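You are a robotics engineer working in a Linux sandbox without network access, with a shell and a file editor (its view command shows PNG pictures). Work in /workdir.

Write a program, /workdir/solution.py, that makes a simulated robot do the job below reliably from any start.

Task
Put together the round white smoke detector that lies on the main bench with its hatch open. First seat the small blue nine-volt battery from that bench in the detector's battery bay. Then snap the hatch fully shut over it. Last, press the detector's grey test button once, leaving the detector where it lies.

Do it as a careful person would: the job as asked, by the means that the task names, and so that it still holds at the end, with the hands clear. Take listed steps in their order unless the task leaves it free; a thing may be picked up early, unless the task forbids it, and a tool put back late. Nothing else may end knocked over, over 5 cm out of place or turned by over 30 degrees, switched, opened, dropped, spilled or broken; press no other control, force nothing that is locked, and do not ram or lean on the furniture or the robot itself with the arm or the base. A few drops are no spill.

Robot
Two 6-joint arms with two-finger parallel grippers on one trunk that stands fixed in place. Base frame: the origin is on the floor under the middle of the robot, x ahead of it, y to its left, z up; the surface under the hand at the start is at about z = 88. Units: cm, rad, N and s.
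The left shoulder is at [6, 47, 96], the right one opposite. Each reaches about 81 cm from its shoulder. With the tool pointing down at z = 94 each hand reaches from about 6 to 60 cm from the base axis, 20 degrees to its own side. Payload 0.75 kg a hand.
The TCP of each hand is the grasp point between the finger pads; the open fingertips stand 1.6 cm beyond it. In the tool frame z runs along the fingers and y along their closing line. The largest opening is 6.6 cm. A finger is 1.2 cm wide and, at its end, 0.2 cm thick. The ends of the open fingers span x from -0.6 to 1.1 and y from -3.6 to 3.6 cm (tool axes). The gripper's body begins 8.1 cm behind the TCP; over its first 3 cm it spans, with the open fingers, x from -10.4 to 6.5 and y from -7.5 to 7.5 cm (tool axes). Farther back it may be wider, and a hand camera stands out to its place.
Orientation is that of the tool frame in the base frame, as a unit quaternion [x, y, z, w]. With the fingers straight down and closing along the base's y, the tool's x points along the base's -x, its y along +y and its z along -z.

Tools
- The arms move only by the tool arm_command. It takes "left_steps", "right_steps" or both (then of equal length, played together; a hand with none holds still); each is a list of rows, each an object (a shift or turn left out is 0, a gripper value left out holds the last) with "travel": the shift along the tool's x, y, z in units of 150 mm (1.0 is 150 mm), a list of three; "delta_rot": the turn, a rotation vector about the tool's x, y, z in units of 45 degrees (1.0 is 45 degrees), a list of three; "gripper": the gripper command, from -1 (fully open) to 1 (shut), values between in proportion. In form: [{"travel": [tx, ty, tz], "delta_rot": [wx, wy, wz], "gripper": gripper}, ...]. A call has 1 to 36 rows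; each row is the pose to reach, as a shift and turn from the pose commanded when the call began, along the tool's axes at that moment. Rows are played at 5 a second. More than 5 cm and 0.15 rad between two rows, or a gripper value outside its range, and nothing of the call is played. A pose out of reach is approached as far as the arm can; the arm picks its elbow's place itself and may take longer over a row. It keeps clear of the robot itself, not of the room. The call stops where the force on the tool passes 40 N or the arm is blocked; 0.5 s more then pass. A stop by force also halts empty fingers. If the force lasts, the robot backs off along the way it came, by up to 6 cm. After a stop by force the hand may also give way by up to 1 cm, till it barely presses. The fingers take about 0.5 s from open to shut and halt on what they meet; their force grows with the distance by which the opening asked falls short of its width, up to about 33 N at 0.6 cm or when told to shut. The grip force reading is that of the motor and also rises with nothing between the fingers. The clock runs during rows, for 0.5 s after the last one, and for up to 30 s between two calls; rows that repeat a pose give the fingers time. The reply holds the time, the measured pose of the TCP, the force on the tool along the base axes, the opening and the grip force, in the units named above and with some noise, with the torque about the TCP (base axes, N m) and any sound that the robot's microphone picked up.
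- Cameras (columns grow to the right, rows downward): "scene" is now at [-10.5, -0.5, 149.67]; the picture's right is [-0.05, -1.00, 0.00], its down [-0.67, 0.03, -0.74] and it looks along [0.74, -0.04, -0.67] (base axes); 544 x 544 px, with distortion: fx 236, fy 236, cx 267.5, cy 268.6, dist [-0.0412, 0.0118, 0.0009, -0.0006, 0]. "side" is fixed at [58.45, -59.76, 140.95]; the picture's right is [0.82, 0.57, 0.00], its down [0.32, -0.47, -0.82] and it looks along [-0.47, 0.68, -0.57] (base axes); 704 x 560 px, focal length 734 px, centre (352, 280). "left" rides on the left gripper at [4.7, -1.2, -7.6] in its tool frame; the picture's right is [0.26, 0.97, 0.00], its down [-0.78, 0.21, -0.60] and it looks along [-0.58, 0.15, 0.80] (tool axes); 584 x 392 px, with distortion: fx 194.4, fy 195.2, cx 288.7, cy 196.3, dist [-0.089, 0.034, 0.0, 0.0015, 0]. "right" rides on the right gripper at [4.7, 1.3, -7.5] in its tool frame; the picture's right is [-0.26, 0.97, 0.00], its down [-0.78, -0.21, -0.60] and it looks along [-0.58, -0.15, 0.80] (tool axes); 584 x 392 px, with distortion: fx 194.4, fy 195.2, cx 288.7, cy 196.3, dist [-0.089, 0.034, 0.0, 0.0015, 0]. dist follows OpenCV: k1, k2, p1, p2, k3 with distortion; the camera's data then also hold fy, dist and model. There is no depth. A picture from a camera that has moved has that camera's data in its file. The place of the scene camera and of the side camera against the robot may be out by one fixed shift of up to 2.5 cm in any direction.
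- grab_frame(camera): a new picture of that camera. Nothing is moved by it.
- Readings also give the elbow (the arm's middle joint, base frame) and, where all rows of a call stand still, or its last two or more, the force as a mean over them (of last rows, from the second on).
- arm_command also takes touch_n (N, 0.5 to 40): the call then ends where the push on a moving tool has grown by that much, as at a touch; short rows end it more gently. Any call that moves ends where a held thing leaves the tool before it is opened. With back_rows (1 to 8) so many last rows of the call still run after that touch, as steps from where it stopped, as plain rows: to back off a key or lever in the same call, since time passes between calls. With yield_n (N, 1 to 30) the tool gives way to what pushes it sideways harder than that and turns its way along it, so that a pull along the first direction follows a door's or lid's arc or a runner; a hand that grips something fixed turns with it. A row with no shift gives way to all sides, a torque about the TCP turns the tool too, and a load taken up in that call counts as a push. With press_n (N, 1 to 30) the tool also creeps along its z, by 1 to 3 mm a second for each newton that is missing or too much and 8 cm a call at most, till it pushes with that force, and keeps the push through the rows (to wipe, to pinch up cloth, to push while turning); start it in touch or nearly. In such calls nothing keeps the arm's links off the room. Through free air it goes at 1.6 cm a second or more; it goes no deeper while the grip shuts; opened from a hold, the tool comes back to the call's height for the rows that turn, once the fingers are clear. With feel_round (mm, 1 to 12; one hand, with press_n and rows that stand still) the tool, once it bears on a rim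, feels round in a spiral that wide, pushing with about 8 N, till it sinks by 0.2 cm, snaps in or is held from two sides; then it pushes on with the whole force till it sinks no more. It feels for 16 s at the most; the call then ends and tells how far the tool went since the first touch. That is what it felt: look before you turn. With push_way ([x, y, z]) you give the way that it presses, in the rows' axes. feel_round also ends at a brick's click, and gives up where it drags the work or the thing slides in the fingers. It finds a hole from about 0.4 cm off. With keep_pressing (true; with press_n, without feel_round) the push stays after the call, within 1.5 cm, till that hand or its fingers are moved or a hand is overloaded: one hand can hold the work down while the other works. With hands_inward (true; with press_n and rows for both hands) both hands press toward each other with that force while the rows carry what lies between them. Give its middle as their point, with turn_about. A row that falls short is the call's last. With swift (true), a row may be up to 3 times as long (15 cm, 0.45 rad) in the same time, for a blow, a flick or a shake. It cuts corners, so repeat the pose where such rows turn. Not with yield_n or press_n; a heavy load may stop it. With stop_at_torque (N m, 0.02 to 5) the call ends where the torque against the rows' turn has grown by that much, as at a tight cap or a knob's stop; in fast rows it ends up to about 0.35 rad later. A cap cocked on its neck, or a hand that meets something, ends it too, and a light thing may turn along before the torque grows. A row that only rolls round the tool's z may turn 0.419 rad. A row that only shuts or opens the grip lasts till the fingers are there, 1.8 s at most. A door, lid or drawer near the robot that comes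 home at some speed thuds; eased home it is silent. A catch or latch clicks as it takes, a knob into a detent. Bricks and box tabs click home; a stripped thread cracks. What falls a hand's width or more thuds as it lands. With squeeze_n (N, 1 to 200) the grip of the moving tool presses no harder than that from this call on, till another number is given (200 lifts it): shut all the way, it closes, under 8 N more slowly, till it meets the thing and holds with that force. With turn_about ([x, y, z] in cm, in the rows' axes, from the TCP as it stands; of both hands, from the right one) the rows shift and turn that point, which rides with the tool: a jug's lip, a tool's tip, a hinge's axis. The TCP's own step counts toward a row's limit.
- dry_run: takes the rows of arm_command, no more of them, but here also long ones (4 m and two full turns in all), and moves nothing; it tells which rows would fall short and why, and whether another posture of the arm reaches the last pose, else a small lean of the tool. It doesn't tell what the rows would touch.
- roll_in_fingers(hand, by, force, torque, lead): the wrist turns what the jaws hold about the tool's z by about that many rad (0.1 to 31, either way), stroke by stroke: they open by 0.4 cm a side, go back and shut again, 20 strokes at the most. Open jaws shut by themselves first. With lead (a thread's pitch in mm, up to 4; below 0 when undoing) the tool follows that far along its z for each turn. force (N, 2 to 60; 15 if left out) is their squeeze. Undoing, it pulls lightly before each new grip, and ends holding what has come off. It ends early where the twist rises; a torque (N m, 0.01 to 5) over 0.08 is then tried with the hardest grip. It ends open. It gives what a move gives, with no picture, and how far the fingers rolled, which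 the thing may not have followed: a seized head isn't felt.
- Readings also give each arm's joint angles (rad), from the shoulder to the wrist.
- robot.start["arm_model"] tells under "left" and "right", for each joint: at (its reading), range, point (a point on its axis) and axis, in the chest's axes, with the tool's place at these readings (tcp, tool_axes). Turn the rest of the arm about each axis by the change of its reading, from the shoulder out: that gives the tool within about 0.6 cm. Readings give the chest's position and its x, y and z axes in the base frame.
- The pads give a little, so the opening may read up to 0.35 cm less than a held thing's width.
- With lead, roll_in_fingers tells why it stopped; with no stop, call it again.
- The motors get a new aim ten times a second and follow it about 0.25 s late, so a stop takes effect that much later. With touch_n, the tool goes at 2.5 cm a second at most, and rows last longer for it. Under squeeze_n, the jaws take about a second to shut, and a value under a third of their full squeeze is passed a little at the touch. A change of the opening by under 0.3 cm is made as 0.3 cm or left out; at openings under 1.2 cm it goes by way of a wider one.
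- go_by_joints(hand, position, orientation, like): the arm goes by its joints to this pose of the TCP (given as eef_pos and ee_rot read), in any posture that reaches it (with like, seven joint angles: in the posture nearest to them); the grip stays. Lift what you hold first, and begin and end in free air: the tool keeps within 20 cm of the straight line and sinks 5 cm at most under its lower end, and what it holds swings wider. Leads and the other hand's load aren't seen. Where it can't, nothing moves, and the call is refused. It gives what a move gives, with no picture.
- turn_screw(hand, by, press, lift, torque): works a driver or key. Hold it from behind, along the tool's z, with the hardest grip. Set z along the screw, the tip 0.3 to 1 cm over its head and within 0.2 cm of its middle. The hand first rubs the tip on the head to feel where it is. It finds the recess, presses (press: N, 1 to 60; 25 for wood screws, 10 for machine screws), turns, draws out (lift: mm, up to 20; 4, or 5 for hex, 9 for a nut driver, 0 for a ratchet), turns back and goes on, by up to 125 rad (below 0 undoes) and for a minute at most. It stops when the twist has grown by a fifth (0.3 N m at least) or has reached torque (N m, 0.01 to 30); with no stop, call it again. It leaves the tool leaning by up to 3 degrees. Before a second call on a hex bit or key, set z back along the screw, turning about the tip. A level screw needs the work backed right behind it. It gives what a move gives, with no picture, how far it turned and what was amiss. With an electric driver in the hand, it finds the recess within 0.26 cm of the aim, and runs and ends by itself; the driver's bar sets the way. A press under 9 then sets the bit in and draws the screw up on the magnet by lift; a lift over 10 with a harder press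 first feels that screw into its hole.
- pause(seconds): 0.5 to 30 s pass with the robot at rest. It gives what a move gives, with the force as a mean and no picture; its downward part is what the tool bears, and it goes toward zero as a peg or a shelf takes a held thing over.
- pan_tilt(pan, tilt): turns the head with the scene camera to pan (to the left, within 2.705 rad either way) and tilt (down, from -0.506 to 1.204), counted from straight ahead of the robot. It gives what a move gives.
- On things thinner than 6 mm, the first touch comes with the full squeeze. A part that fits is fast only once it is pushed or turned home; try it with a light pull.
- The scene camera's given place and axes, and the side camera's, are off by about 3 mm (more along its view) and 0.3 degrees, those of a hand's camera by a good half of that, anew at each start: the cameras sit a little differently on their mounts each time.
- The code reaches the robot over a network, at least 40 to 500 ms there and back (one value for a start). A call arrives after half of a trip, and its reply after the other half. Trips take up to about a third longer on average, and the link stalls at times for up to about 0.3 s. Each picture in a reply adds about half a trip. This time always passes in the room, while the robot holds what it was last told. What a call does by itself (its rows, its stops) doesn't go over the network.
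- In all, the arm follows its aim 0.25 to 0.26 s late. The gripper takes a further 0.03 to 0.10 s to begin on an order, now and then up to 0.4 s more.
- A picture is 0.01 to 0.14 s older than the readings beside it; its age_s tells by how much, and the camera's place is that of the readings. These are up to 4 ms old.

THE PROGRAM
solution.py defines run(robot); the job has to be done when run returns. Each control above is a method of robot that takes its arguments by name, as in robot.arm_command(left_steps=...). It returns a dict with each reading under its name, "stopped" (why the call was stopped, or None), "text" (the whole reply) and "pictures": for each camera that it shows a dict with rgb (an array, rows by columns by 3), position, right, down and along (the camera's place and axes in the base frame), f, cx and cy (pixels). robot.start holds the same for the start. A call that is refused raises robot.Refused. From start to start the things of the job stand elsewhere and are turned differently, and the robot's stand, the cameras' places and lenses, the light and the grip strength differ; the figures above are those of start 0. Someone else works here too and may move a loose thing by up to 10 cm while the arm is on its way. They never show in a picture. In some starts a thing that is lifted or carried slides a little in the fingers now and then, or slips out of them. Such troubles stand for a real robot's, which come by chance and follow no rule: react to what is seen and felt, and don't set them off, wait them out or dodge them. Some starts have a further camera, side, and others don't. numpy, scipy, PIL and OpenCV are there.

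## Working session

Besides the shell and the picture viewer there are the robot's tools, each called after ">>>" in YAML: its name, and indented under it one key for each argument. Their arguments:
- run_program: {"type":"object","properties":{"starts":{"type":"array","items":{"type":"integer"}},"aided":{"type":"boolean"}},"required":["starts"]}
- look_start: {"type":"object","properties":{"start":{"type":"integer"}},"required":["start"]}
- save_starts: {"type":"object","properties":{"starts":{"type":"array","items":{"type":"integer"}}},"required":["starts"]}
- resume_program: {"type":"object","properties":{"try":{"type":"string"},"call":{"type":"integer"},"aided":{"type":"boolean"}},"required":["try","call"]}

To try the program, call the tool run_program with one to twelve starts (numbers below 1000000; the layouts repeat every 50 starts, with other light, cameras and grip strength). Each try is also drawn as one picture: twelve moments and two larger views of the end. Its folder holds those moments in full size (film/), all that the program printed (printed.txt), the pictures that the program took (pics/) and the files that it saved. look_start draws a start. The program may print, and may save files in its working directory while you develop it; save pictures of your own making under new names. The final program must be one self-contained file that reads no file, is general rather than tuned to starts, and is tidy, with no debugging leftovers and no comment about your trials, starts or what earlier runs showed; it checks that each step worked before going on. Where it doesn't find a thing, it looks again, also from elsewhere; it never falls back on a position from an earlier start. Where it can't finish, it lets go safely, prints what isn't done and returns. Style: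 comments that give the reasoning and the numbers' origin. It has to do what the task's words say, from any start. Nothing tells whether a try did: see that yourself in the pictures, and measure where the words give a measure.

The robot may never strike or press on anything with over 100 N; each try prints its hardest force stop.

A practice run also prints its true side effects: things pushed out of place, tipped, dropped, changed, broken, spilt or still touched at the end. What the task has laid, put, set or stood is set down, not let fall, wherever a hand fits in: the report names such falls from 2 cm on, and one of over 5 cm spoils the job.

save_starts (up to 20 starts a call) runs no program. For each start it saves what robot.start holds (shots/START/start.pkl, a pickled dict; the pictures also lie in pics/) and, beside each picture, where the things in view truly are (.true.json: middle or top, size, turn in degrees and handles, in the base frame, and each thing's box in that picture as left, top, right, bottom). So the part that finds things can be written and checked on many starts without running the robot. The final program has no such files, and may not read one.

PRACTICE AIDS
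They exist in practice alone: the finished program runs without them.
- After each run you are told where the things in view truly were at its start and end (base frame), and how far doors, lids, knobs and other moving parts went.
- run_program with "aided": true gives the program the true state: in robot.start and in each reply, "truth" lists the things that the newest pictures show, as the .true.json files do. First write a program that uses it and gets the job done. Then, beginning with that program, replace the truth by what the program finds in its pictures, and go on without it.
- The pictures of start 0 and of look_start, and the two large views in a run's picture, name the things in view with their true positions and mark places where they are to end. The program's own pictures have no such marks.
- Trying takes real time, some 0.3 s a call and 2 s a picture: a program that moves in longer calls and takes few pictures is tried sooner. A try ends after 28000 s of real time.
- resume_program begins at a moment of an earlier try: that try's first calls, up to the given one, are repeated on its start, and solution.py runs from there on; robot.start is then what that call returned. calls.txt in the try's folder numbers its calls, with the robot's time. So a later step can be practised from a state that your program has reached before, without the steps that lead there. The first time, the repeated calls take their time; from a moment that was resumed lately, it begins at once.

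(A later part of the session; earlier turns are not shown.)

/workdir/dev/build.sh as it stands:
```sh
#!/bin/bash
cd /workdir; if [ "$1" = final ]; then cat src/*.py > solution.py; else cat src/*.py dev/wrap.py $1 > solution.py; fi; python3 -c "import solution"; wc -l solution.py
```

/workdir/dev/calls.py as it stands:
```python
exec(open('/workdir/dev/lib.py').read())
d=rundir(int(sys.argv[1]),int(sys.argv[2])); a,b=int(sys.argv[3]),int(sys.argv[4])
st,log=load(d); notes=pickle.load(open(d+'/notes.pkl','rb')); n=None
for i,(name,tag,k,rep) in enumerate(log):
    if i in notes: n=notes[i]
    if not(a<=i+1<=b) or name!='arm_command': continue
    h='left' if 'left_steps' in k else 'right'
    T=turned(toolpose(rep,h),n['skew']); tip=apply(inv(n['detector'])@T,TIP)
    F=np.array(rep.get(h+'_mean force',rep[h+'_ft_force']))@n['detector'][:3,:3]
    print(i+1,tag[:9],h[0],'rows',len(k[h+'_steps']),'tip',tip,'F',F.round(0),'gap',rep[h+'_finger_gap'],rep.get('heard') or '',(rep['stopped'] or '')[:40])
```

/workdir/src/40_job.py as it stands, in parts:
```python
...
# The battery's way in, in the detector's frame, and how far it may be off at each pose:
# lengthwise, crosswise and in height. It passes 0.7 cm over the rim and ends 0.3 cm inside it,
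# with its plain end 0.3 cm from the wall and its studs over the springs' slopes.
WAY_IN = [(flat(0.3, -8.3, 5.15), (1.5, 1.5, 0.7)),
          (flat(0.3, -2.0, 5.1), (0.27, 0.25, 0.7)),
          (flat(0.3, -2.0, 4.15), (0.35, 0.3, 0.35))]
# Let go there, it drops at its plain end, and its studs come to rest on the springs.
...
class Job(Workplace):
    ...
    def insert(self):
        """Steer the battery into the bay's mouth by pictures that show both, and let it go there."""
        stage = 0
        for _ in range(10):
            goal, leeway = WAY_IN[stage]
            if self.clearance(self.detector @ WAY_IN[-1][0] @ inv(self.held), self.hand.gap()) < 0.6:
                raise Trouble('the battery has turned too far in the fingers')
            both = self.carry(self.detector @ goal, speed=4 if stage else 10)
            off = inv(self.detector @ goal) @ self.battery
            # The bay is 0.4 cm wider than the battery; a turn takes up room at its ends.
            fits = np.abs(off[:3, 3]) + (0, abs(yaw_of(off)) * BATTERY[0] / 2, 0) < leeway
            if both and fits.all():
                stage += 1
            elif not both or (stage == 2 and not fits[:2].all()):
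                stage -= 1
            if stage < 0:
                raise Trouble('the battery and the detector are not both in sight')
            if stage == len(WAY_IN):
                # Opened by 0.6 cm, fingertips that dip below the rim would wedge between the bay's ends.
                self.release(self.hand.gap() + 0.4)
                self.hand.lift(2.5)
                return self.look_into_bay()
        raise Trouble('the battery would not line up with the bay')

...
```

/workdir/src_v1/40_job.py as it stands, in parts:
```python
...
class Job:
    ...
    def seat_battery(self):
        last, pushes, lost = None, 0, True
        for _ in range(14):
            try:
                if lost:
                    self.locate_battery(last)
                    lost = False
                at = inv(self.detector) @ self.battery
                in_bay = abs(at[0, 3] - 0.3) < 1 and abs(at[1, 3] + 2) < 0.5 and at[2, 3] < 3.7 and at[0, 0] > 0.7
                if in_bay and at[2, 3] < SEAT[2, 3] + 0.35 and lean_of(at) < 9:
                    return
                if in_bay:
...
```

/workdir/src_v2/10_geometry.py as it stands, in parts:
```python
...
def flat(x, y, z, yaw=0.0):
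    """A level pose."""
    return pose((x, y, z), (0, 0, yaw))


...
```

View /workdir/dev/a.png

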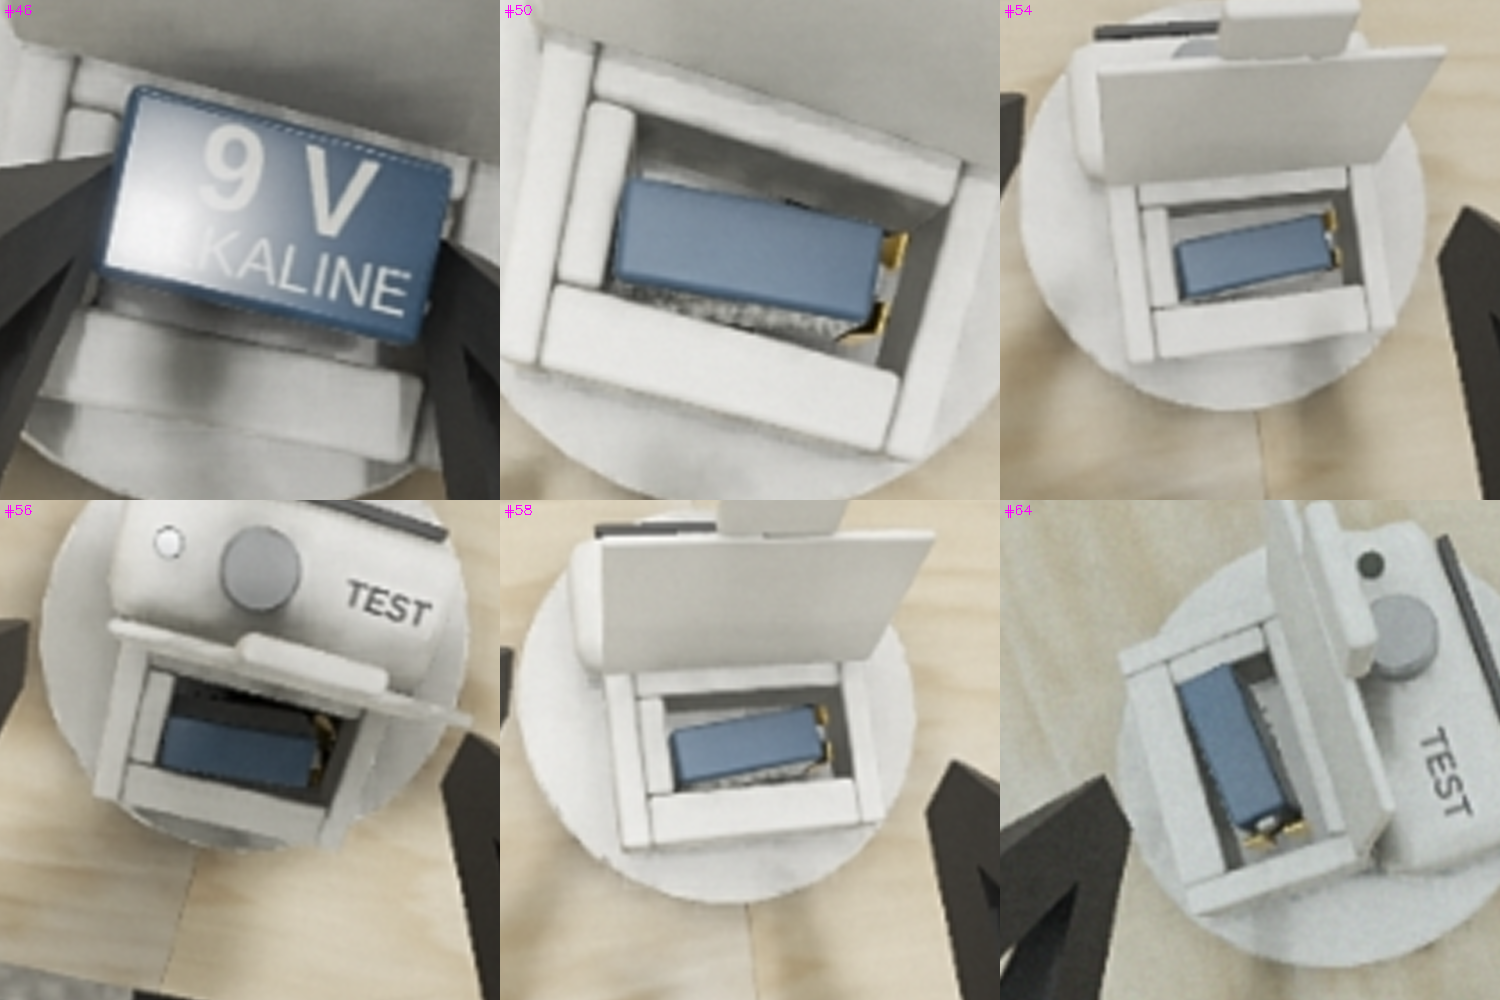

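```bash
cd /workdir && grep -h -A12 ">> insert" runs/01[678]_*/trace.txt | awk '/ g[45]\.[0-9] /{last=$0} / g6\.[0-9] /{if(last!=""){split(last,a,"|"); split($0,b,"|"); print a[2] "|" substr(a[3],1,26) "->" substr(b[3],1,27); last=""}}' | sort -t' ' -k4 | head -40; cut -c1-150 runs/018_start19/trace.txt | sed -n 5,32p; python3 dev/calls.py 18 19 76 81
```

```text
 [0.3 -1.9 3.8] y0 l0 | T [0.4 -1.9 3.8] y0 l1 d -> T [-0.1 -2.0 2.0] y0 l0 d 
 [0.4 -1.9 3.8] y0 l1 | T [0.4 -1.9 3.8] y0 l1 d -> T [-0.0 -1.9 2.0] y0 l0 d 
 [0.3 -2.0 4.0] y-0 l0 | T [0.3 -2.0 4.0] y0 l1 d -> T [-0.1 -2.0 2.0] y0 l0 d 
 [0.3 -2.0 4.0] y-0 l0 | T [0.4 -2.0 4.0] y0 l1 d -> T [-0.0 -2.0 2.0] y0 l0 d 
 [0.5 -1.9 4.0] y-0 l0 | T [0.5 -1.9 3.9] y0 l2 d -> T [-0.0 -2.2 2.0] y-1 l0 d
 [0.5 -1.9 4.0] y-0 l0 | T [0.6 -1.9 4.0] y0 l1 d -> T [-0.0 -1.8 2.0] y0 l0 d 
 [0.4 -2.0 4.0] y-0 l1 | T [0.5 -2.0 4.0] y0 l1 d -> T [-0.0 -2.0 2.0] y0 l0 d 
 [0.4 -2.0 4.0] y-0 l1 | T [0.5 -2.0 4.0] y0 l3 d -> T [0.4 -2.0 3.0] y0 l27 d 
 [0.2 -1.8 4.0] y0 l0 | T [0.1 -1.8 4.0] y0 l1 d -> T [-0.0 -1.9 2.0] y0 l0 d 
 [0.4 -2.0 4.1] y-0 l0 | T [0.4 -2.0 4.1] y0 l1 d -> T [-0.0 -2.0 2.0] y0 l0 d 
 [0.5 -2.0 4.1] y-0 l0 | T [0.4 -2.1 4.1] y0 l1 d -> T [0.0 -2.2 2.0] y0 l0 d [
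 [0.4 -2.1 4.1] y-0 l1 | T [0.4 -2.1 4.0] y0 l2 d -> T [0.0 -1.8 2.0] y0 l0 d [
 [0.5 -1.9 4.1] y-0 l1 | T [0.5 -1.9 4.2] y0 l2 d -> T [0.5 -2.0 3.1] y3 l27 d 
 [0.4 -2.0 4.1] y0 l0 | T [0.3 -2.0 4.2] y0 l1 d -> T [-0.1 -2.1 2.0] y0 l0 d 
 [0.5 -1.9 4.1] y0 l0 | T [0.5 -1.9 4.0] y0 l2 d -> T [0.7 -2.0 3.1] y-1 l28 d
 [0.1 -2.0 4.1] y0 l1 | T [0.1 -2.0 4.2] y0 l3 d -> T [0.0 -2.0 2.0] y0 l0 d [
 [0.2 -2.0 4.1] y0 l1 | T [0.2 -2.1 4.2] y0 l3 d -> T [-0.1 -1.9 2.0] y0 l0 d 
 [0.5 -2.1 4.1] y0 l1 | T [0.5 -2.1 4.0] y0 l2 d -> T [0.5 -2.1 3.1] y0 l27 d 
 [0.0 -1.9 4.2] y-0 l0 | T [0.1 -1.9 4.3] y0 l1 d -> T [-0.0 -2.0 2.0] y0 l0 d 
 [0.1 -1.8 4.2] y0 l0 | T [0.1 -1.9 4.2] y0 l1 d -> T [0.0 -1.9 2.0] y0 l0 d [
 [0.4 -1.8 4.2] y0 l0 | T [0.3 -1.9 4.3] y0 l1 d -> T [0.0 -2.1 2.0] y0 l0 d [
 [0.2 -1.9 4.2] y0 l0 | T [0.3 -2.0 4.2] y0 l1 d -> T [-0.1 -2.2 2.0] y0 l0 d 
 [0.2 -1.9 4.2] y0 l1 | T [0.2 -2.0 4.2] y0 l2 d -> T [-0.1 -2.0 2.0] y0 l0 d 
 [0.2 -1.9 4.2] y1 l0 | T [0.1 -1.9 4.2] y0 l1 d -> T [0.0 -2.0 2.0] y0 l0 d [
 [0.4 -1.9 4.3] y-0 l0 | T [0.5 -2.0 4.3] y0 l2 d -> T [0.6 -1.9 3.1] y2 l28 d 
 [0.2 -1.7 4.3] y0 l0 | T [0.2 -1.8 4.3] y0 l2 d -> T [-0.0 -2.3 2.5] y5 l90 d
 [0.3 -1.8 4.3] y0 l0 | T [0.2 -1.9 4.3] y0 l2 d -> T [-0.0 -2.2 2.0] y0 l0 d 
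 [0.3 -1.8 4.3] y0 l1 | T [0.3 -1.9 4.3] y0 l1 d -> T [-0.1 -2.1 2.0] y0 l0 d 
 [0.4 -2.0 4.4] y-0 l1 | T [0.3 -2.0 4.5] y0 l1 d -> T [-0.1 -1.9 2.0] y0 l0 d 
 [0.4 -1.8 4.4] y0 l1 | T [0.4 -1.8 4.4] y0 l0 d -> T [-0.0 -2.1 2.0] y0 l0 d 
 #10 r locate_ba=None g6.6 d [40.0 10.0 88.1] y-89 | [17.2 -4.1 0.2] y168 l1 | T [17.2 -3.3 0.8] y167 l0 d [40.0 10.0] y-90 h105
>> plan #10 t=20
   plan right yaw 180 tilt 0 [32.0 1.5 88.9] y-60 l0
>> pick #10 t=20
 #12 r look=Fals g4.5 d [40.0 10.0 88.1] y-89 | [16.8 -4.1 0.6] y168 l2 | T [17.2 -3.3 0.8] y167 l0 d [40.0 10.0] y-90 h105
 #14 r look=rais g4.5 d [40.0 10.0 88.1] y-89 | [16.8 -4.1 0.6] y168 l2 | T [26.6 -3.5 0.8] y168 l0 d [40.0 10.0] y-90 h105
Trying again: the battery is not in sight.
>> let_go #14 t=34
>> inspect_detector #15 t=43
 #18 r inspect_d=True g6.6 d [39.6 10.2 87.7] y-88 | [17.0 -4.0 1.0] y167 l2 | T [26.6 -3.5 0.8] y168 l0 d [40.0 10.0] y-90 h105
>> locate_battery #18 t=52
>> survey #22 t=65
>> inspect_detector #26 t=82
 #28 r inspect_d=True g6.6 d [40.0 10.0 88.1] y-89 | [16.9 -4.1 0.6] y168 l2 | T [26.6 -3.5 0.8] y168 l0 d [40.0 10.0] y-90 h105
 #31 r locate_ba=None g6.6 d [40.0 10.0 88.1] y-89 | [26.6 -4.5 -0.0] y168 l0 | T [26.6 -3.5 0.8] y168 l0 d [40.0 10.0] y-90 h105
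>> plan #31 t=95
   plan right yaw 180 tilt 0 [32.0 1.5 88.9] y-60 l0
>> pick #31 t=95
 #33 r look=Fals g4.5 d [40.0 10.0 88.1] y-89 | [26.3 -4.5 0.7] y169 l4 | T [26.6 -3.5 0.8] y168 l0 d [40.0 10.0] y-90 h105
 #35 r look=Fals g4.5 d [40.0 10.0 88.1] y-89 | [26.3 -4.2 0.6] y168 l3 | T [26.6 -3.5 0.8] y168 l0 d [40.0 10.0] y-90 h105
 #37 r look=Fals g4.5 d [40.0 10.0 88.1] y-89 | [26.2 -4.0 0.5] y168 l3 | T [26.6 -3.5 0.8] y168 l0 d [40.0 10.0] y-90 h105
 #41 r look=Fals g2.5 d [40.0 10.0 88.1] y-89 | [26.5 -4.1 2.9] y169 l2 | T [26.9 -3.5 3.2] y168 l1 d [40.0 10.0] y-90 h105
>> set_down #41 t=118
 #43 r look=True g2.5 d [39.6 10.4 87.6] y-88 | [8.6 -7.6 3.6] y28 l2 | T [8.6 -7.6 3.4] y27 l2 d [40.0 10.0] y-90 h105
 #47 r look=Fals g4.4 d [39.6 10.4 87.6] y-88 | [8.5 -8.1 1.0] y28 l2 | T [8.4 -8.1 0.8] y28 l0 d [40.0 10.0] y-90 h105
>> plan #47 t=133
   plan left yaw 90 tilt 25 -
>> inspect_detector #47 t=133
76 push_home l rows 6 tip [ 0.08 -6.36  6.53] F [16.  9.  0.] gap 6.55  
78 sweep_hat l rows 12 tip [ 0.03 -2.21 11.86] F [-16. -14.  -8.] gap 0.0  
79 sweep_hat l rows 36 tip [-0.01 -3.02  8.83] F [-12. -11.  -6.] gap 0.0 click 
80 shut_hatc l rows 9 tip [-0.05 -1.9   8.83] F [17. 12.  2.] gap 6.59  
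```

```bash
cd /workdir && python3 - <<'E'
p='/workdir/src/40_job.py'; s=open(p).read()
def rep(a,b,n=1):
    global s
    assert s.count(a)==n,(a,s.count(a)); s=s.replace(a,b)
rep("""It passes 0.7 cm over the rim and ends 0.3 cm inside it,
# with its plain end 0.3 cm from the wall and its studs over the springs' slopes.""",
"""It passes 0.7 cm over the rim and ends with its plain
# end 0.3 cm from the wall, its studs over the springs' slopes and its rounded lower edges
# well inside the rim, where they can't catch and roll it over.""")
rep("(flat(0.3, -2.0, 4.15), (0.35, 0.3, 0.35))]","(flat(0.3, -2.0, 3.9), (0.35, 0.28, 0.23))]")
rep("(flat(0.3, -2.0, 5.1), (0.27, 0.25, 0.7))","(flat(0.3, -2.0, 5.1), (0.27, 0.22, 0.7))")
rep("for _ in range(10):\n            goal, leeway","for _ in range(14):\n            goal, leeway")
open(p,'w').write(s)
E
dev/build.sh
```

```text
1555 solution.py
```

>>> run_program:
  starts: [22,28,29,31,32,33,34,35,36,37,38,39]
  aided: true

```text
start 22: the program ran to its end; ended at 184 s after 101 calls; force stops 0; side effects: none; picture: runs/019_start22/film.png
truly, at the start (base frame, cm): nine-volt battery middle [44.1, -12.6, 88.8], turned 91.0 degrees; detector battery bay top [43.0, 9.9, 89.2], turned -90.0 degrees; battery hatch middle [46.1, 10.0, 94.8], turned to 105.0 degrees (shut 0.0, open 105.0); detector test button middle [48.0, 11.0, 92.2], slid to -0.0 (shut 0.0, open 0.4); smoke detector middle [45.0, 10.0, 89.8], turned -90.0 degrees; battery contact springs middle [43.0, 7.5, 90.2], slid to -0.0 (shut 0.0, open 0.5); marked drawer front middle [69.0, 12.0, 90.1], turned -90.0 degrees; filled trim board middle [65.0, -20.0, 88.9], turned -88.0 degrees
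truly, at the end (base frame, cm): nine-volt battery middle [43.1, 10.2, 90.0], turned -90.0 degrees; detector battery bay top [42.9, 10.0, 89.2], turned -90.0 degrees; battery hatch middle [41.9, 10.1, 91.6], turned to -0.0 degrees (shut 0.0, open 105.0); detector test button middle [47.9, 11.1, 92.2], slid to -0.0 (shut 0.0, open 0.4); freshly filled sample board middle [40.0, -58.0, 88.9], turned -93.0 degrees; smoke detector middle [44.9, 10.1, 89.8], turned -90.0 degrees; mitred return piece middle [62.0, -40.0, 88.9], turned -90.0 degrees; mitred return piece middle [62.0, -47.5, 88.9], turned -85.0 degrees
truly, parts that move: battery hatch turns from 0 (shut) to 105 (open) degrees: 105 at the start, -0 to 105 on the way, -0 at the end; detector test button slides from 0 (shut) to 4 (open) mm: -0 at the start, -0 to 4 on the way, -0 at the end; battery contact springs slides from 0 (shut) to 5 (open) mm: -0 at the start, -0 to 0.8 on the way, 0.8 at the end; glue gun trigger slides from 0 (shut) to 9 (open) mm: -0 at the start, -0 to -0 on the way, -0 at the end
#39 pick stopped in row 5 (left hand): the held thing left the tool; the commanded pose is now the measured one the held thing lef
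Trying again: the battery has slipped from the fingers.
#55 insert stopped in row 6 (left hand): the held thing left the tool; the commanded pose is now the measured one the held thing l
Trying again: the battery has slipped from the fingers.
#91 shut_hatch click
#98 press_button click
Done: the battery is seated, the hatch is shut and the test button has been pressed.
END calls 101 pictures 35 clock [184.1] cpu 22

start 28: the program ran to its end; ended at 349 s after 143 calls; force stops 0; side effects: none; picture: runs/019_start28/film.png
truly, at the start (base frame, cm): nine-volt battery middle [39.0, -10.3, 88.8], turned 164.0 degrees; detector battery bay top [33.0, 4.9, 89.2], turned -90.0 degrees; battery hatch middle [36.1, 5.0, 94.8], turned to 105.0 degrees (shut 0.0, open 105.0); detector test button middle [38.0, 6.0, 92.2], slid to -0.0 (shut 0.0, open 0.4); battery contact springs middle [33.0, 2.5, 90.2], slid to -0.0 (shut 0.0, open 0.5); smoke detector middle [35.0, 5.0, 89.8], turned -90.0 degrees; marked drawer front middle [59.0, 7.0, 90.1], turned -90.0 degrees; filled trim board middle [55.0, -25.0, 88.9], turned -88.0 degrees
truly, at the end (base frame, cm): nine-volt battery middle [32.9, 4.9, 90.0], turned -89.0 degrees; detector battery bay top [32.9, 4.8, 89.2], turned -89.0 degrees; battery hatch middle [31.9, 4.9, 91.6], turned to -0.0 degrees (shut 0.0, open 105.0); detector test button middle [37.9, 6.0, 92.2], slid to -0.0 (shut 0.0, open 0.4); freshly glued block middle [26.0, 79.0, 90.5], turned -88.0 degrees; mitred return piece middle [52.0, -45.0, 88.9], turned -90.0 degrees; freshly glued block middle [32.0, 79.0, 90.5], turned -90.0 degrees; freshly filled sample board middle [30.0, -63.0, 88.9], turned -93.0 degrees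; filled trim board middle [55.0, -25.0, 88.9], turned -88.0 degrees; mitred return piece middle [52.0, -52.5, 88.9], turned -85.0 degrees; battery contact springs middle [32.9, 2.3, 90.2], slid to 0.08 (shut 0.0, open 0.5); dark pine sample middle [42.5, 74.0, 89.0], turned -87.0 degrees; smoke detector middle [34.9, 4.9, 89.8], turned -89.0 degrees
truly, parts that move: battery hatch turns from 0 (shut) to 105 (open) degrees: 105 at the start, -0 to 105 on the way, -0 at the end; detector test button slides from 0 (shut) to 4 (open) mm: -0 at the start, -0 to -0 on the way, -0 at the end; battery contact springs slides from 0 (shut) to 5 (open) mm: -0 at the start, -0 to 0.8 on the way, 0.8 at the end; glue gun switch turns from -25 (shut) to 25 (open) degrees: -25 at the start, -25 to -25 on the way, -25 at the end; heat gun trigger slides from 0 (shut) to 7 (open) mm: -0 at the start, -0 to -0 on the way, -0 at the end; nailer safety nose slides from 0 (shut) to 6 (open) mm: -0 at the start, -0 to -0 on the way, -0 at the end; vice jaw slides from 0 (shut) to 24 (open) mm: -0 at the start, -0 to -0 on the way, -0 at the end; vice handle turns from 0 (shut) to 1440 (open) degrees: -0 at the start, -0 to -0 on the way, -0 at the end
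#28 survey row 1 (row 1: the arm would meet the robot's body; short by 1.2 cm and 0.052 rad)
#31 inspect_detector row 1 (row 1: the arm would meet the robot's body; short by 3.8 cm and 0.087 rad)
#33 inspect_detector row 1 (row 1: the arm would meet the robot's body; short by 2.8 cm and 0.105 rad)
#35 inspect_detector row 1 (row 1: the arm would meet the robot's body; short by 1.2 cm and 0.052 rad)
#40 inspect_detector row 1 (row 1: the arm would meet the robot's body; short by 3.8 cm and 0.087 rad)
#42 inspect_detector row 1 (row 1: the arm would meet the robot's body; short by 2.7 cm and 0.105 rad)
#44 survey row 1 (row 1: the arm would meet the robot's body; short by 1.1 cm and 0.052 rad)
#47 inspect_detector row 1 (row 1: the arm would meet the robot's body; short by 3.9 cm and 0.087 rad)
#49 inspect_detector row 1 (row 1: the arm would meet the robot's body; short by 2.7 cm and 0.087 rad)
#51 inspect_detector row 1 (row 1: the arm would meet the robot's body; short by 1.2 cm and 0.052 rad)
#121 shut_hatch click
Trying again: the detector is not where it was.
Trying again: the detector is not where it was.
Not done: pressing the test button; the detector is not where it was.
END calls 143 pictures 54 clock [349.0] cpu 50

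start 29: the program ran to its end; ended at 131 s after 58 calls; force stops 0; side effects: none; picture: runs/019_start29/film.png
truly, at the start (base frame, cm): nine-volt battery middle [33.0, -21.2, 88.8], turned -110.0 degrees; detector battery bay top [38.0, 4.9, 89.2], turned -90.0 degrees; battery hatch middle [41.1, 5.0, 94.8], turned to 105.0 degrees (shut 0.0, open 105.0); detector test button middle [43.0, 6.0, 92.2], slid to -0.0 (shut 0.0, open 0.4); battery contact springs middle [38.0, 2.5, 90.2], slid to -0.0 (shut 0.0, open 0.5); smoke detector middle [40.0, 5.0, 89.8], turned -90.0 degrees; filled trim board middle [60.0, -25.0, 88.9], turned -88.0 degrees; marked drawer front middle [64.0, 7.0, 90.1], turned -90.0 degrees
truly, at the end (base frame, cm): nine-volt battery middle [37.6, 4.9, 90.0], turned -90.0 degrees; detector battery bay top [37.7, 4.8, 89.2], turned -90.0 degrees; battery hatch middle [36.7, 4.9, 91.6], turned to -0.0 degrees (shut 0.0, open 105.0); detector test button middle [42.7, 5.9, 92.2], slid to -0.0 (shut 0.0, open 0.4); freshly filled sample board middle [35.0, -63.0, 88.9], turned -93.0 degrees; smoke detector middle [39.7, 4.9, 89.8], turned -90.0 degrees; battery contact springs middle [37.7, 2.3, 90.2], slid to 0.08 (shut 0.0, open 0.5); mitred return piece middle [57.0, -45.0, 88.9], turned -90.0 degrees; filled trim board middle [60.0, -25.0, 88.9], turned -88.0 degrees; mitred return piece middle [57.0, -52.5, 88.9], turned -85.0 degrees
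truly, parts that move: battery hatch turns from 0 (shut) to 105 (open) degrees: 105 at the start, -0 to 105 on the way, -0 at the end; detector test button slides from 0 (shut) to 4 (open) mm: -0 at the start, -0 to 4 on the way, -0 at the end; battery contact springs slides from 0 (shut) to 5 (open) mm: -0 at the start, -0 to 1.2 on the way, 0.8 at the end
#48 shut_hatch click
#55 press_button click
Done: the battery is seated, the hatch is shut and the test button has been pressed.
END calls 58 pictures 20 clock [131.2] cpu 13

start 31: the program ran to its end; ended at 117 s after 55 calls; force stops 0; side effects: none; picture: runs/019_start31/film.png
truly, at the start (base frame, cm): nine-volt battery middle [36.4, -25.2, 88.8], turned -125.0 degrees; detector battery bay top [33.0, 4.9, 89.2], turned -90.0 degrees; battery hatch middle [36.1, 5.0, 94.8], turned to 105.0 degrees (shut 0.0, open 105.0); detector test button middle [38.0, 6.0, 92.2], slid to -0.0 (shut 0.0, open 0.4); battery contact springs middle [33.0, 2.5, 90.2], slid to -0.0 (shut 0.0, open 0.5); smoke detector middle [35.0, 5.0, 89.8], turned -90.0 degrees; marked drawer front middle [59.0, 7.0, 90.1], turned -90.0 degrees; filled trim board middle [55.0, -25.0, 88.9], turned -88.0 degrees
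truly, at the end (base frame, cm): nine-volt battery middle [32.8, 6.4, 90.0], turned -96.0 degrees; detector battery bay top [33.0, 6.3, 89.2], turned -96.0 degrees; battery hatch middle [32.1, 6.5, 91.6], turned to -0.0 degrees (shut 0.0, open 105.0); detector test button middle [38.1, 6.8, 92.2], slid to -0.0 (shut 0.0, open 0.4); smoke detector middle [35.0, 6.2, 89.8], turned -96.0 degrees; battery contact springs middle [32.8, 3.8, 90.2], slid to 0.08 (shut 0.0, open 0.5); mitred return piece middle [52.0, -45.0, 88.9], turned -90.0 degrees; freshly filled sample board middle [30.0, -63.0, 88.9], turned -93.0 degrees; filled trim board middle [55.0, -25.0, 88.9], turned -88.0 degrees; mitred return piece middle [52.0, -52.5, 88.9], turned -85.0 degrees
truly, parts that move: battery hatch turns from 0 (shut) to 105 (open) degrees: 105 at the start, -0 to 105 on the way, -0 at the end; detector test button slides from 0 (shut) to 4 (open) mm: -0 at the start, -0 to 4 on the way, -0 at the end; battery contact springs slides from 0 (shut) to 5 (open) mm: -0 at the start, -0 to 0.8 on the way, 0.8 at the end; glue gun switch turns from -25 (shut) to 25 (open) degrees: -25 at the start, -25 to -25 on the way, -25 at the end; glue gun trigger slides from 0 (shut) to 9 (open) mm: -0 at the start, -0 to -0 on the way, -0 at the end; right runner screw slides from 0 (shut) to 14 (open) mm: 14 at the start, 14 to 14 on the way, 14 at the end; middle runner screw slides from 0 (shut) to 14 (open) mm: 0 at the start, 0 to 0 on the way, 0 at the end; left runner screw slides from 0 (shut) to 14 (open) mm: 0 at the start, 0 to 0 on the way, 0 at the end
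#45 shut_hatch click
#52 press_button click
Done: the battery is seated, the hatch is shut and the test button has been pressed.
END calls 55 pictures 19 clock [117.3] cpu 12

start 32: the program ran to its end; ended at 117 s after 53 calls; force stops 0; side effects: none; picture: runs/019_start32/film.png
truly, at the start (base frame, cm): nine-volt battery middle [26.5, -15.5, 88.8], turned 63.0 degrees; detector battery bay top [33.0, 4.9, 89.2], turned -90.0 degrees; battery hatch middle [36.1, 5.0, 94.8], turned to 105.0 degrees (shut 0.0, open 105.0); detector test button middle [38.0, 6.0, 92.2], slid to -0.0 (shut 0.0, open 0.4); battery contact springs middle [33.0, 2.5, 90.2], slid to -0.0 (shut 0.0, open 0.5); smoke detector middle [35.0, 5.0, 89.8], turned -90.0 degrees; filled trim board middle [55.0, -25.0, 88.9], turned -88.0 degrees; marked drawer front middle [59.0, 7.0, 90.1], turned -90.0 degrees
truly, at the end (base frame, cm): nine-volt battery middle [33.0, 5.2, 90.0], turned -90.0 degrees; detector battery bay top [32.9, 5.1, 89.2], turned -90.0 degrees; battery hatch middle [31.9, 5.2, 91.6], turned to -0.0 degrees (shut 0.0, open 105.0); detector test button middle [37.9, 6.1, 92.2], slid to -0.0 (shut 0.0, open 0.4); mitred return piece middle [52.0, -45.0, 88.9], turned -90.0 degrees; smoke detector middle [34.9, 5.1, 89.8], turned -90.0 degrees; freshly filled sample board middle [30.0, -63.0, 88.9], turned -93.0 degrees; battery contact springs middle [32.9, 2.5, 90.2], slid to 0.08 (shut 0.0, open 0.5); filled trim board middle [55.0, -25.0, 88.9], turned -88.0 degrees; mitred return piece middle [52.0, -52.5, 88.9], turned -85.0 degrees
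truly, parts that move: battery hatch turns from 0 (shut) to 105 (open) degrees: 105 at the start, -0 to 105 on the way, -0 at the end; detector test button slides from 0 (shut) to 4 (open) mm: -0 at the start, -0 to 4 on the way, -0 at the end; battery contact springs slides from 0 (shut) to 5 (open) mm: -0 at the start, -0 to 0.8 on the way, 0.8 at the end
#43 shut_hatch click
#50 press_button click
Done: the battery is seated, the hatch is shut and the test button has been pressed.
END calls 53 pictures 18 clock [116.4] cpu 12

start 33: the program ran to its end; ended at 123 s after 53 calls; force stops 0; side effects: none; picture: runs/019_start33/film.png
truly, at the start (base frame, cm): nine-volt battery middle [42.2, -8.0, 88.8], turned -123.0 degrees; detector battery bay top [43.0, 4.9, 89.2], turned -90.0 degrees; battery hatch middle [46.1, 5.0, 94.8], turned to 105.0 degrees (shut 0.0, open 105.0); detector test button middle [48.0, 6.0, 92.2], slid to -0.0 (shut 0.0, open 0.4); battery contact springs middle [43.0, 2.5, 90.2], slid to -0.0 (shut 0.0, open 0.5); smoke detector middle [45.0, 5.0, 89.8], turned -90.0 degrees
truly, at the end (base frame, cm): nine-volt battery middle [42.8, 5.6, 90.0], turned -91.0 degrees; detector battery bay top [42.7, 5.4, 89.2], turned -91.0 degrees; battery hatch middle [41.7, 5.5, 91.6], turned to -0.0 degrees (shut 0.0, open 105.0); detector test button middle [47.7, 6.4, 92.2], slid to -0.0 (shut 0.0, open 0.4); freshly filled sample board middle [40.0, -63.0, 88.9], turned -93.0 degrees; smoke detector middle [44.7, 5.5, 89.8], turned -91.0 degrees; battery contact springs middle [42.6, 2.9, 90.2], slid to 0.08 (shut 0.0, open 0.5); mitred return piece middle [62.0, -45.0, 88.9], turned -90.0 degrees
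truly, parts that move: battery hatch turns from 0 (shut) to 105 (open) degrees: 105 at the start, -0 to 105 on the way, -0 at the end; detector test button slides from 0 (shut) to 4 (open) mm: -0 at the start, -0 to 4 on the way, -0 at the end; battery contact springs slides from 0 (shut) to 5 (open) mm: -0 at the start, -0 to 0.8 on the way, 0.8 at the end; glue gun switch turns from -25 (shut) to 25 (open) degrees: -25 at the start, -25 to -25 on the way, -25 at the end; glue gun trigger slides from 0 (shut) to 9 (open) mm: -0 at the start, -0 to -0 on the way, -0 at the end
#44 shut_hatch click
#50 press_button click
Done: the battery is seated, the hatch is shut and the test button has been pressed.
END calls 53 pictures 18 clock [122.8] cpu 13

start 34: the program ran to its end; ended at 154 s after 69 calls; force stops 0; side effects: none; picture: runs/019_start34/film.png
truly, at the start (base frame, cm): nine-volt battery middle [37.9, -20.7, 88.8], turned -132.0 degrees; detector battery bay top [43.0, 9.9, 89.2], turned -90.0 degrees; battery hatch middle [46.1, 10.0, 94.8], turned to 105.0 degrees (shut 0.0, open 105.0); detector test button middle [48.0, 11.0, 92.2], slid to -0.0 (shut 0.0, open 0.4); smoke detector middle [45.0, 10.0, 89.8], turned -90.0 degrees; battery contact springs middle [43.0, 7.5, 90.2], slid to -0.0 (shut 0.0, open 0.5); marked drawer front middle [69.0, 12.0, 90.1], turned -90.0 degrees; filled trim board middle [65.0, -20.0, 88.9], turned -88.0 degrees
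truly, at the end (base frame, cm): nine-volt battery middle [43.0, 10.3, 90.0], turned -91.0 degrees; detector battery bay top [42.9, 10.2, 89.2], turned -91.0 degrees; battery hatch middle [42.0, 10.3, 91.6], turned to -0.0 degrees (shut 0.0, open 105.0); detector test button middle [47.9, 11.2, 92.2], slid to -0.0 (shut 0.0, open 0.4); freshly filled sample board middle [40.0, -58.0, 88.9], turned -93.0 degrees; smoke detector middle [44.9, 10.3, 89.8], turned -91.0 degrees; battery contact springs middle [42.9, 7.7, 90.2], slid to 0.08 (shut 0.0, open 0.5); mitred return piece middle [62.0, -40.0, 88.9], turned -90.0 degrees; mitred return piece middle [62.0, -47.5, 88.9], turned -85.0 degrees
truly, parts that move: battery hatch turns from 0 (shut) to 105 (open) degrees: 105 at the start, -0 to 105 on the way, -0 at the end; detector test button slides from 0 (shut) to 4 (open) mm: -0 at the start, -0 to 4 on the way, -0 at the end; battery contact springs slides from 0 (shut) to 5 (open) mm: -0 at the start, -0 to 0.9 on the way, 0.8 at the end
Trying again: the battery is not in sight.
#60 shut_hatch click
#66 press_button click
Done: the battery is seated, the hatch is shut and the test button has been pressed.
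END calls 69 pictures 24 clock [153.5] cpu 20

start 35: the program ran to its end; ended at 112 s after 55 calls; force stops 0; side effects: none; picture: runs/019_start35/film.png
truly, at the start (base frame, cm): nine-volt battery middle [43.0, -24.3, 88.8], turned -96.0 degrees; detector battery bay top [43.0, -0.1, 89.2], turned -90.0 degrees; battery hatch middle [46.1, 0.0, 94.8], turned to 105.0 degrees (shut 0.0, open 105.0); detector test button middle [48.0, 1.0, 92.2], slid to -0.0 (shut 0.0, open 0.4); battery contact springs middle [43.0, -2.5, 90.2], slid to -0.0 (shut 0.0, open 0.5); smoke detector middle [45.0, 0.0, 89.8], turned -90.0 degrees; filled trim board middle [65.0, -30.0, 88.9], turned -88.0 degrees
truly, at the end (base frame, cm): nine-volt battery middle [42.6, -0.4, 90.0], turned -89.0 degrees; detector battery bay top [42.6, -0.5, 89.2], turned -89.0 degrees; battery hatch middle [41.7, -0.5, 91.6], turned to -0.0 degrees (shut 0.0, open 105.0); detector test button middle [47.6, 0.6, 92.2], slid to -0.0 (shut 0.0, open 0.4); battery contact springs middle [42.7, -3.1, 90.2], slid to 0.08 (shut 0.0, open 0.5); freshly filled sample board middle [40.0, -68.0, 88.9], turned -93.0 degrees; smoke detector middle [44.6, -0.4, 89.8], turned -89.0 degrees; mitred return piece middle [62.0, -50.0, 88.9], turned -90.0 degrees; filled trim board middle [65.0, -30.0, 88.9], turned -88.0 degrees
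truly, parts that move: battery hatch turns from 0 (shut) to 105 (open) degrees: 105 at the start, -0 to 105 on the way, -0 at the end; detector test button slides from 0 (shut) to 4 (open) mm: -0 at the start, -0 to 4 on the way, -0 at the end; battery contact springs slides from 0 (shut) to 5 (open) mm: -0 at the start, -0 to 0.8 on the way, 0.8 at the end; glue gun switch turns from -25 (shut) to 25 (open) degrees: -25 at the start, -25 to -25 on the way, -25 at the end; glue gun trigger slides from 0 (shut) to 9 (open) mm: -0 at the start, -0 to -0 on the way, -0 at the end
#45 shut_hatch click
#52 press_button click
Done: the battery is seated, the hatch is shut and the test button has been pressed.
END calls 55 pictures 19 clock [112.1] cpu 12

start 36: the program ran to its end; ended at 160 s after 90 calls; force stops 0; side effects: none; picture: runs/019_start36/film.png
truly, at the start (base frame, cm): nine-volt battery middle [33.5, -14.2, 88.8], turned -88.0 degrees; detector battery bay top [38.0, 14.9, 89.2], turned -90.0 degrees; battery hatch middle [41.1, 15.0, 94.8], turned to 105.0 degrees (shut 0.0, open 105.0); detector test button middle [43.0, 16.0, 92.2], slid to -0.0 (shut 0.0, open 0.4); battery contact springs middle [38.0, 12.5, 90.2], slid to -0.0 (shut 0.0, open 0.5); smoke detector middle [40.0, 15.0, 89.8], turned -90.0 degrees; marked drawer front middle [64.0, 17.0, 90.1], turned -90.0 degrees; filled trim board middle [60.0, -15.0, 88.9], turned -88.0 degrees; middle runner screw middle [64.0, 55.0, 91.0], slid to 0.0 (shut 0.0, open 1.4)
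truly, at the end (base frame, cm): nine-volt battery middle [37.1, 15.3, 90.0], turned -82.0 degrees; detector battery bay top [37.2, 15.2, 89.2], turned -82.0 degrees; battery hatch middle [36.2, 15.2, 91.6], turned to -0.0 degrees (shut 0.0, open 105.0); detector test button middle [42.0, 16.9, 92.2], slid to -0.0 (shut 0.0, open 0.4); smoke detector middle [39.2, 15.6, 89.8], turned -82.0 degrees; freshly filled sample board middle [35.0, -53.0, 88.9], turned -93.0 degrees; mitred return piece middle [57.0, -35.0, 88.9], turned -90.0 degrees; mitred return piece middle [57.0, -42.5, 88.9], turned -85.0 degrees; filled trim board middle [60.0, -15.0, 88.9], turned -88.0 degrees
truly, parts that move: battery hatch turns from 0 (shut) to 105 (open) degrees: 105 at the start, -0 to 105 on the way, -0 at the end; detector test button slides from 0 (shut) to 4 (open) mm: -0 at the start, -0 to 4 on the way, -0 at the end; battery contact springs slides from 0 (shut) to 5 (open) mm: -0 at the start, -0 to 0.9 on the way, 0.8 at the end; middle runner screw slides from 0 (shut) to 14 (open) mm: 0 at the start, 0 to 0 on the way, 0 at the end
#42 insert stopped in row 7 (left hand): the held thing left the tool; the commanded pose is now the measured one the held thing l
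Trying again: the battery has slipped from the fingers.
#80 shut_hatch click
#87 press_button click
Done: the battery is seated, the hatch is shut and the test button has been pressed.
END calls 90 pictures 31 clock [160.4] cpu 20

start 37: the program ran to its end; ended at 107 s after 52 calls; force stops 0; side effects: none; picture: runs/019_start37/film.png
truly, at the start (base frame, cm): nine-volt battery middle [27.0, -17.8, 88.8], turned -169.0 degrees; detector battery bay top [38.0, 4.9, 89.2], turned -90.0 degrees; battery hatch middle [41.1, 5.0, 94.8], turned to 105.0 degrees (shut 0.0, open 105.0); detector test button middle [43.0, 6.0, 92.2], slid to -0.0 (shut 0.0, open 0.4); battery contact springs middle [38.0, 2.5, 90.2], slid to -0.0 (shut 0.0, open 0.5); smoke detector middle [40.0, 5.0, 89.8], turned -90.0 degrees; filled trim board middle [60.0, -25.0, 88.9], turned -88.0 degrees; marked drawer front middle [64.0, 7.0, 90.1], turned -90.0 degrees
truly, at the end (base frame, cm): nine-volt battery middle [37.8, 5.0, 90.0], turned -91.0 degrees; detector battery bay top [37.8, 4.9, 89.2], turned -91.0 degrees; battery hatch middle [36.8, 5.0, 91.6], turned to -0.0 degrees (shut 0.0, open 105.0); detector test button middle [42.8, 5.9, 92.2], slid to -0.0 (shut 0.0, open 0.4); freshly filled sample board middle [35.0, -63.0, 88.9], turned -93.0 degrees; smoke detector middle [39.8, 4.9, 89.8], turned -91.0 degrees; battery contact springs middle [37.7, 2.3, 90.2], slid to 0.08 (shut 0.0, open 0.5); mitred return piece middle [57.0, -45.0, 88.9], turned -90.0 degrees; filled trim board middle [60.0, -25.0, 88.9], turned -88.0 degrees; mitred return piece middle [57.0, -52.5, 88.9], turned -85.0 degrees
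truly, parts that move: battery hatch turns from 0 (shut) to 105 (open) degrees: 105 at the start, -0 to 105 on the way, -0 at the end; detector test button slides from 0 (shut) to 4 (open) mm: -0 at the start, -0 to 4 on the way, -0 at the end; battery contact springs slides from 0 (shut) to 5 (open) mm: -0 at the start, -0 to 0.8 on the way, 0.8 at the end; glue gun switch turns from -25 (shut) to 25 (open) degrees: -25 at the start, -25 to -25 on the way, -25 at the end; glue gun trigger slides from 0 (shut) to 9 (open) mm: -0 at the start, -0 to -0 on the way, -0 at the end; middle runner screw slides from 0 (shut) to 14 (open) mm: 0 at the start, 0 to 0 on the way, 0 at the end
#42 shut_hatch click
#49 press_button click
Done: the battery is seated, the hatch is shut and the test button has been pressed.
END calls 52 pictures 18 clock [106.5] cpu 12

start 38: the program ran to its end; ended at 149 s after 72 calls; force stops 0; side effects: none; picture: runs/019_start38/film.png
truly, at the start (base frame, cm): nine-volt battery middle [41.7, -15.5, 88.8], turned -19.0 degrees; detector battery bay top [33.0, 9.9, 89.2], turned -90.0 degrees; battery hatch middle [36.1, 10.0, 94.8], turned to 105.0 degrees (shut 0.0, open 105.0); detector test button middle [38.0, 11.0, 92.2], slid to -0.0 (shut 0.0, open 0.4); battery contact springs middle [33.0, 7.5, 90.2], slid to -0.0 (shut 0.0, open 0.5); smoke detector middle [35.0, 10.0, 89.8], turned -90.0 degrees; filled trim board middle [55.0, -20.0, 88.9], turned -88.0 degrees; marked drawer front middle [59.0, 12.0, 90.1], turned -90.0 degrees; mitred return piece middle [52.0, -40.0, 88.9], turned -90.0 degrees
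truly, at the end (base frame, cm): nine-volt battery middle [32.8, 10.2, 90.0], turned -90.0 degrees; detector battery bay top [32.8, 10.1, 89.2], turned -90.0 degrees; battery hatch middle [31.8, 10.2, 91.6], turned to -0.0 degrees (shut 0.0, open 105.0); detector test button middle [37.8, 11.2, 92.2], slid to -0.0 (shut 0.0, open 0.4); smoke detector middle [34.8, 10.2, 89.8], turned -90.0 degrees; freshly filled sample board middle [30.0, -58.0, 88.9], turned -93.0 degrees; battery contact springs middle [32.8, 7.6, 90.2], slid to 0.08 (shut 0.0, open 0.5); mitred return piece middle [52.0, -40.0, 88.9], turned -90.0 degrees; mitred return piece middle [52.0, -47.5, 88.9], turned -85.0 degrees; filled trim board middle [55.0, -20.0, 88.9], turned -88.0 degrees; marked drawer front middle [59.0, 12.0, 90.1], turned -90.0 degrees
truly, parts that move: battery hatch turns from 0 (shut) to 105 (open) degrees: 105 at the start, -0 to 105 on the way, -0 at the end; detector test button slides from 0 (shut) to 4 (open) mm: -0 at the start, -0 to 3.6 on the way, -0 at the end; battery contact springs slides from 0 (shut) to 5 (open) mm: -0 at the start, -0 to 0.9 on the way, 0.8 at the end; glue gun switch turns from -25 (shut) to 25 (open) degrees: -25 at the start, -25 to -25 on the way, -25 at the end; glue gun trigger slides from 0 (shut) to 9 (open) mm: -0 at the start, -0 to -0 on the way, -0 at the end; right runner screw slides from 0 (shut) to 14 (open) mm: 14 at the start, 14 to 14 on the way, 14 at the end
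#62 shut_hatch click
#69 press_button click
Done: the battery is seated, the hatch is shut and the test button has been pressed.
END calls 72 pictures 25 clock [149.0] cpu 17

start 39: the program ran to its end; ended at 141 s after 63 calls; force stops 0; side effects: none; picture: runs/019_start39/film.png
truly, at the start (base frame, cm): nine-volt battery middle [49.2, -23.9, 88.8], turned 63.0 degrees; detector battery bay top [43.0, -0.1, 89.2], turned -90.0 degrees; battery hatch middle [46.1, 0.0, 94.8], turned to 105.0 degrees (shut 0.0, open 105.0); detector test button middle [48.0, 1.0, 92.2], slid to -0.0 (shut 0.0, open 0.4); battery contact springs middle [43.0, -2.5, 90.2], slid to -0.0 (shut 0.0, open 0.5); smoke detector middle [45.0, 0.0, 89.8], turned -90.0 degrees; filled trim board middle [65.0, -30.0, 88.9], turned -88.0 degrees
truly, at the end (base frame, cm): nine-volt battery middle [43.1, 0.1, 90.0], turned -90.0 degrees; detector battery bay top [43.0, 0.0, 89.2], turned -90.0 degrees; battery hatch middle [42.0, 0.1, 91.6], turned to -0.0 degrees (shut 0.0, open 105.0); detector test button middle [48.0, 1.1, 92.2], slid to -0.0 (shut 0.0, open 0.4); battery contact springs middle [43.0, -2.5, 90.2], slid to 0.08 (shut 0.0, open 0.5); freshly filled sample board middle [40.0, -68.0, 88.9], turned -93.0 degrees; smoke detector middle [45.0, 0.1, 89.8], turned -90.0 degrees
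truly, parts that move: battery hatch turns from 0 (shut) to 105 (open) degrees: 105 at the start, -0 to 105 on the way, -0 at the end; detector test button slides from 0 (shut) to 4 (open) mm: -0 at the start, -0 to 4 on the way, -0 at the end; battery contact springs slides from 0 (shut) to 5 (open) mm: -0 at the start, -0 to 0.8 on the way, 0.8 at the end; right runner screw slides from 0 (shut) to 14 (open) mm: 14 at the start, 14 to 14 on the way, 14 at the end; glue gun switch turns from -25 (shut) to 25 (open) degrees: -25 at the start, -25 to -25 on the way, -25 at the end; glue gun trigger slides from 0 (shut) to 9 (open) mm: -0 at the start, -0 to -0 on the way, -0 at the end; middle runner screw slides from 0 (shut) to 14 (open) mm: 0 at the start, 0 to 0 on the way, 0 at the end
Trying again: the battery is not where it was.
#53 shut_hatch click
#60 press_button click
Done: the battery is seated, the hatch is shut and the test button has been pressed.
END calls 63 pictures 22 clock [140.7] cpu 14
```

```bash
cd /workdir; grep -v "^#.*row 1" runs/019_start28/trace.txt | cut -c1-150 | awk 'NR<=34 || /shut_hatch/{p=1} NR==35{p=0} /shut_hatch/{p=1} p'
```

```text
>> survey #2 t=0
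>> inspect_detector #6 t=8
 #8 r inspect_d=True g6.6 d [35.1 4.3 87.3] y-87 | - | T [15.3 4.0 0.8] y-106 l0 d [35.0 5.0] y-90 h105
>> locate_battery #8 t=14
>> inspect_detector #12 t=28
 #15 l inspect_d=True g6.6 d [34.7 5.6 86.6] y-95 | - | T [15.3 4.0 0.8] y-106 l0 d [35.0 5.0] y-90 h105
#18 locate_battery row 32 (row 32: the arm would meet the robot's body; short by 0.2 cm and 0.087 rad)
>> survey #20 t=60
>> inspect_detector #23 t=64
 #27 l inspect_d=Fals g6.6 d [34.7 5.6 86.6] y-95 | - | T [15.3 4.0 0.8] y-106 l0 d [35.0 5.0] y-90 h105
>> survey #27 t=68
>> inspect_detector #30 t=71
 #34 l inspect_d=Fals g6.6 d [34.7 5.6 86.6] y-95 | - | T [15.3 4.0 0.8] y-106 l0 d [35.0 5.0] y-90 h105
>> inspect_detector #34 t=75
 #37 r inspect_d=True g6.6 d [35.1 4.3 87.3] y-87 | - | T [15.3 4.0 0.8] y-106 l0 d [35.0 5.0] y-90 h105
>> inspect_detector #37 t=82
 #43 l inspect_d=Fals g6.6 d [35.1 4.3 87.3] y-87 | - | T [15.3 4.0 0.8] y-106 l0 d [35.0 5.0] y-90 h105
>> survey #43 t=94
>> inspect_detector #46 t=97
 #50 l inspect_d=Fals g6.6 d [35.1 4.3 87.3] y-87 | - | T [15.3 4.0 0.8] y-106 l0 d [35.0 5.0] y-90 h105
>> inspect_detector #50 t=101
 #53 r inspect_d=True g6.6 d [34.9 4.5 87.2] y-87 | - | T [15.3 4.0 0.8] y-106 l0 d [35.0 5.0] y-90 h105
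>> survey #53 t=109
>> inspect_detector #56 t=118
 #58 r inspect_d=True g6.6 d [35.1 4.2 87.3] y-86 | - | T [15.3 4.0 0.8] y-106 l0 d [35.0 5.0] y-90 h105
>> survey #66 t=165
>> inspect_detector #69 t=174
 #71 r inspect_d=True g6.6 d [34.9 4.4 87.2] y-87 | - | T [15.3 4.0 0.8] y-106 l0 d [35.0 5.0] y-90 h105
 #73 r locate_ba=None g6.6 d [34.9 4.4 87.2] y-87 | [14.8 2.8 1.4] y-107 l6 | T [15.3 4.0 0.8] y-106 l0 d [35.0 5.0] y-90 h105
>> plan #73 t=184
   plan right yaw 0 tilt 14 [26.0 -7.0 88.0] y-80 l0
>> pick #73 t=184
 #75 r look=True g4.5 d [35.0 4.2 87.8] y-88 | [15.3 4.0 0.3] y-106 l3 | T [15.3 4.0 0.8] y-106 l0 d [35.0 5.0] y-90 h105
 #77 r look=Fals g4.5 d [35.0 4.2 87.8] y-88 | [15.3 3.8 0.8] y-106 l4 | T [15.3 4.0 0.8] y-106 l0 d [35.0 5.0] y-90 h105
>> shut_hatch #115 t=275
>> sweep_hatch #115 t=275
 #119 r see_hatch=17.0 g6.6 d [36.0 3.9 87.2] y-90 | [-0.0 -1.9 2.5] y-1 l3 | T [-0.0 -2.0 2.0] y0 l0 d [35.0 5.0] y-90 h14
#121 shut_hatch click
 #124 r see_hatch=1.0 g6.6 d [36.0 3.9 87.3] y-89 | [0.0 -1.9 2.4] y-1 l3 | T [-0.0 -2.0 2.0] y0 l0 d [34.9 4.9] y-89 h-0
>> press_button #124 t=305
 #126 r see_detec=Fals g0.0 d [36.0 3.9 87.3] y-89 | [0.0 -1.9 2.4] y-1 l3 | T [-0.0 -2.0 2.0] y0 l0 d [34.9 4.9] y-89 h-0
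Trying again: the detector is not where it was.
>> let_go #126 t=310
>> inspect_detector #127 t=313
 #130 r inspect_d=True g6.6 d [36.6 3.9 87.5] y-91 | [0.0 -2.5 2.1] y0 l3 | T [-0.0 -2.0 2.0] y0 l0 d [34.9 4.9] y-89 h-0
>> press_button #130 t=317
 #133 r see_detec=Fals g0.0 d [36.6 3.9 87.5] y-91 | [0.0 -2.5 2.1] y0 l3 | T [-0.0 -2.0 2.0] y0 l0 d [34.9 4.9] y-89 h-0
Trying again: the detector is not where it was.
>> let_go #133 t=323
>> inspect_detector #134 t=326
 #137 r inspect_d=True g6.5 d [36.5 3.9 87.5] y-91 | [0.0 -2.3 2.2] y0 l3 | T [-0.0 -2.0 2.0] y0 l0 d [34.9 4.9] y-89 h-0
>> press_button #137 t=330
 #140 r see_detec=Fals g0.0 d [36.5 3.9 87.5] y-91 | [0.0 -2.3 2.2] y0 l3 | T [-0.0 -2.0 2.0] y0 l0 d [34.9 4.9] y-89 h-0
Not done: pressing the test button; the detector is not where it was.
>> let_go #140 t=336
```

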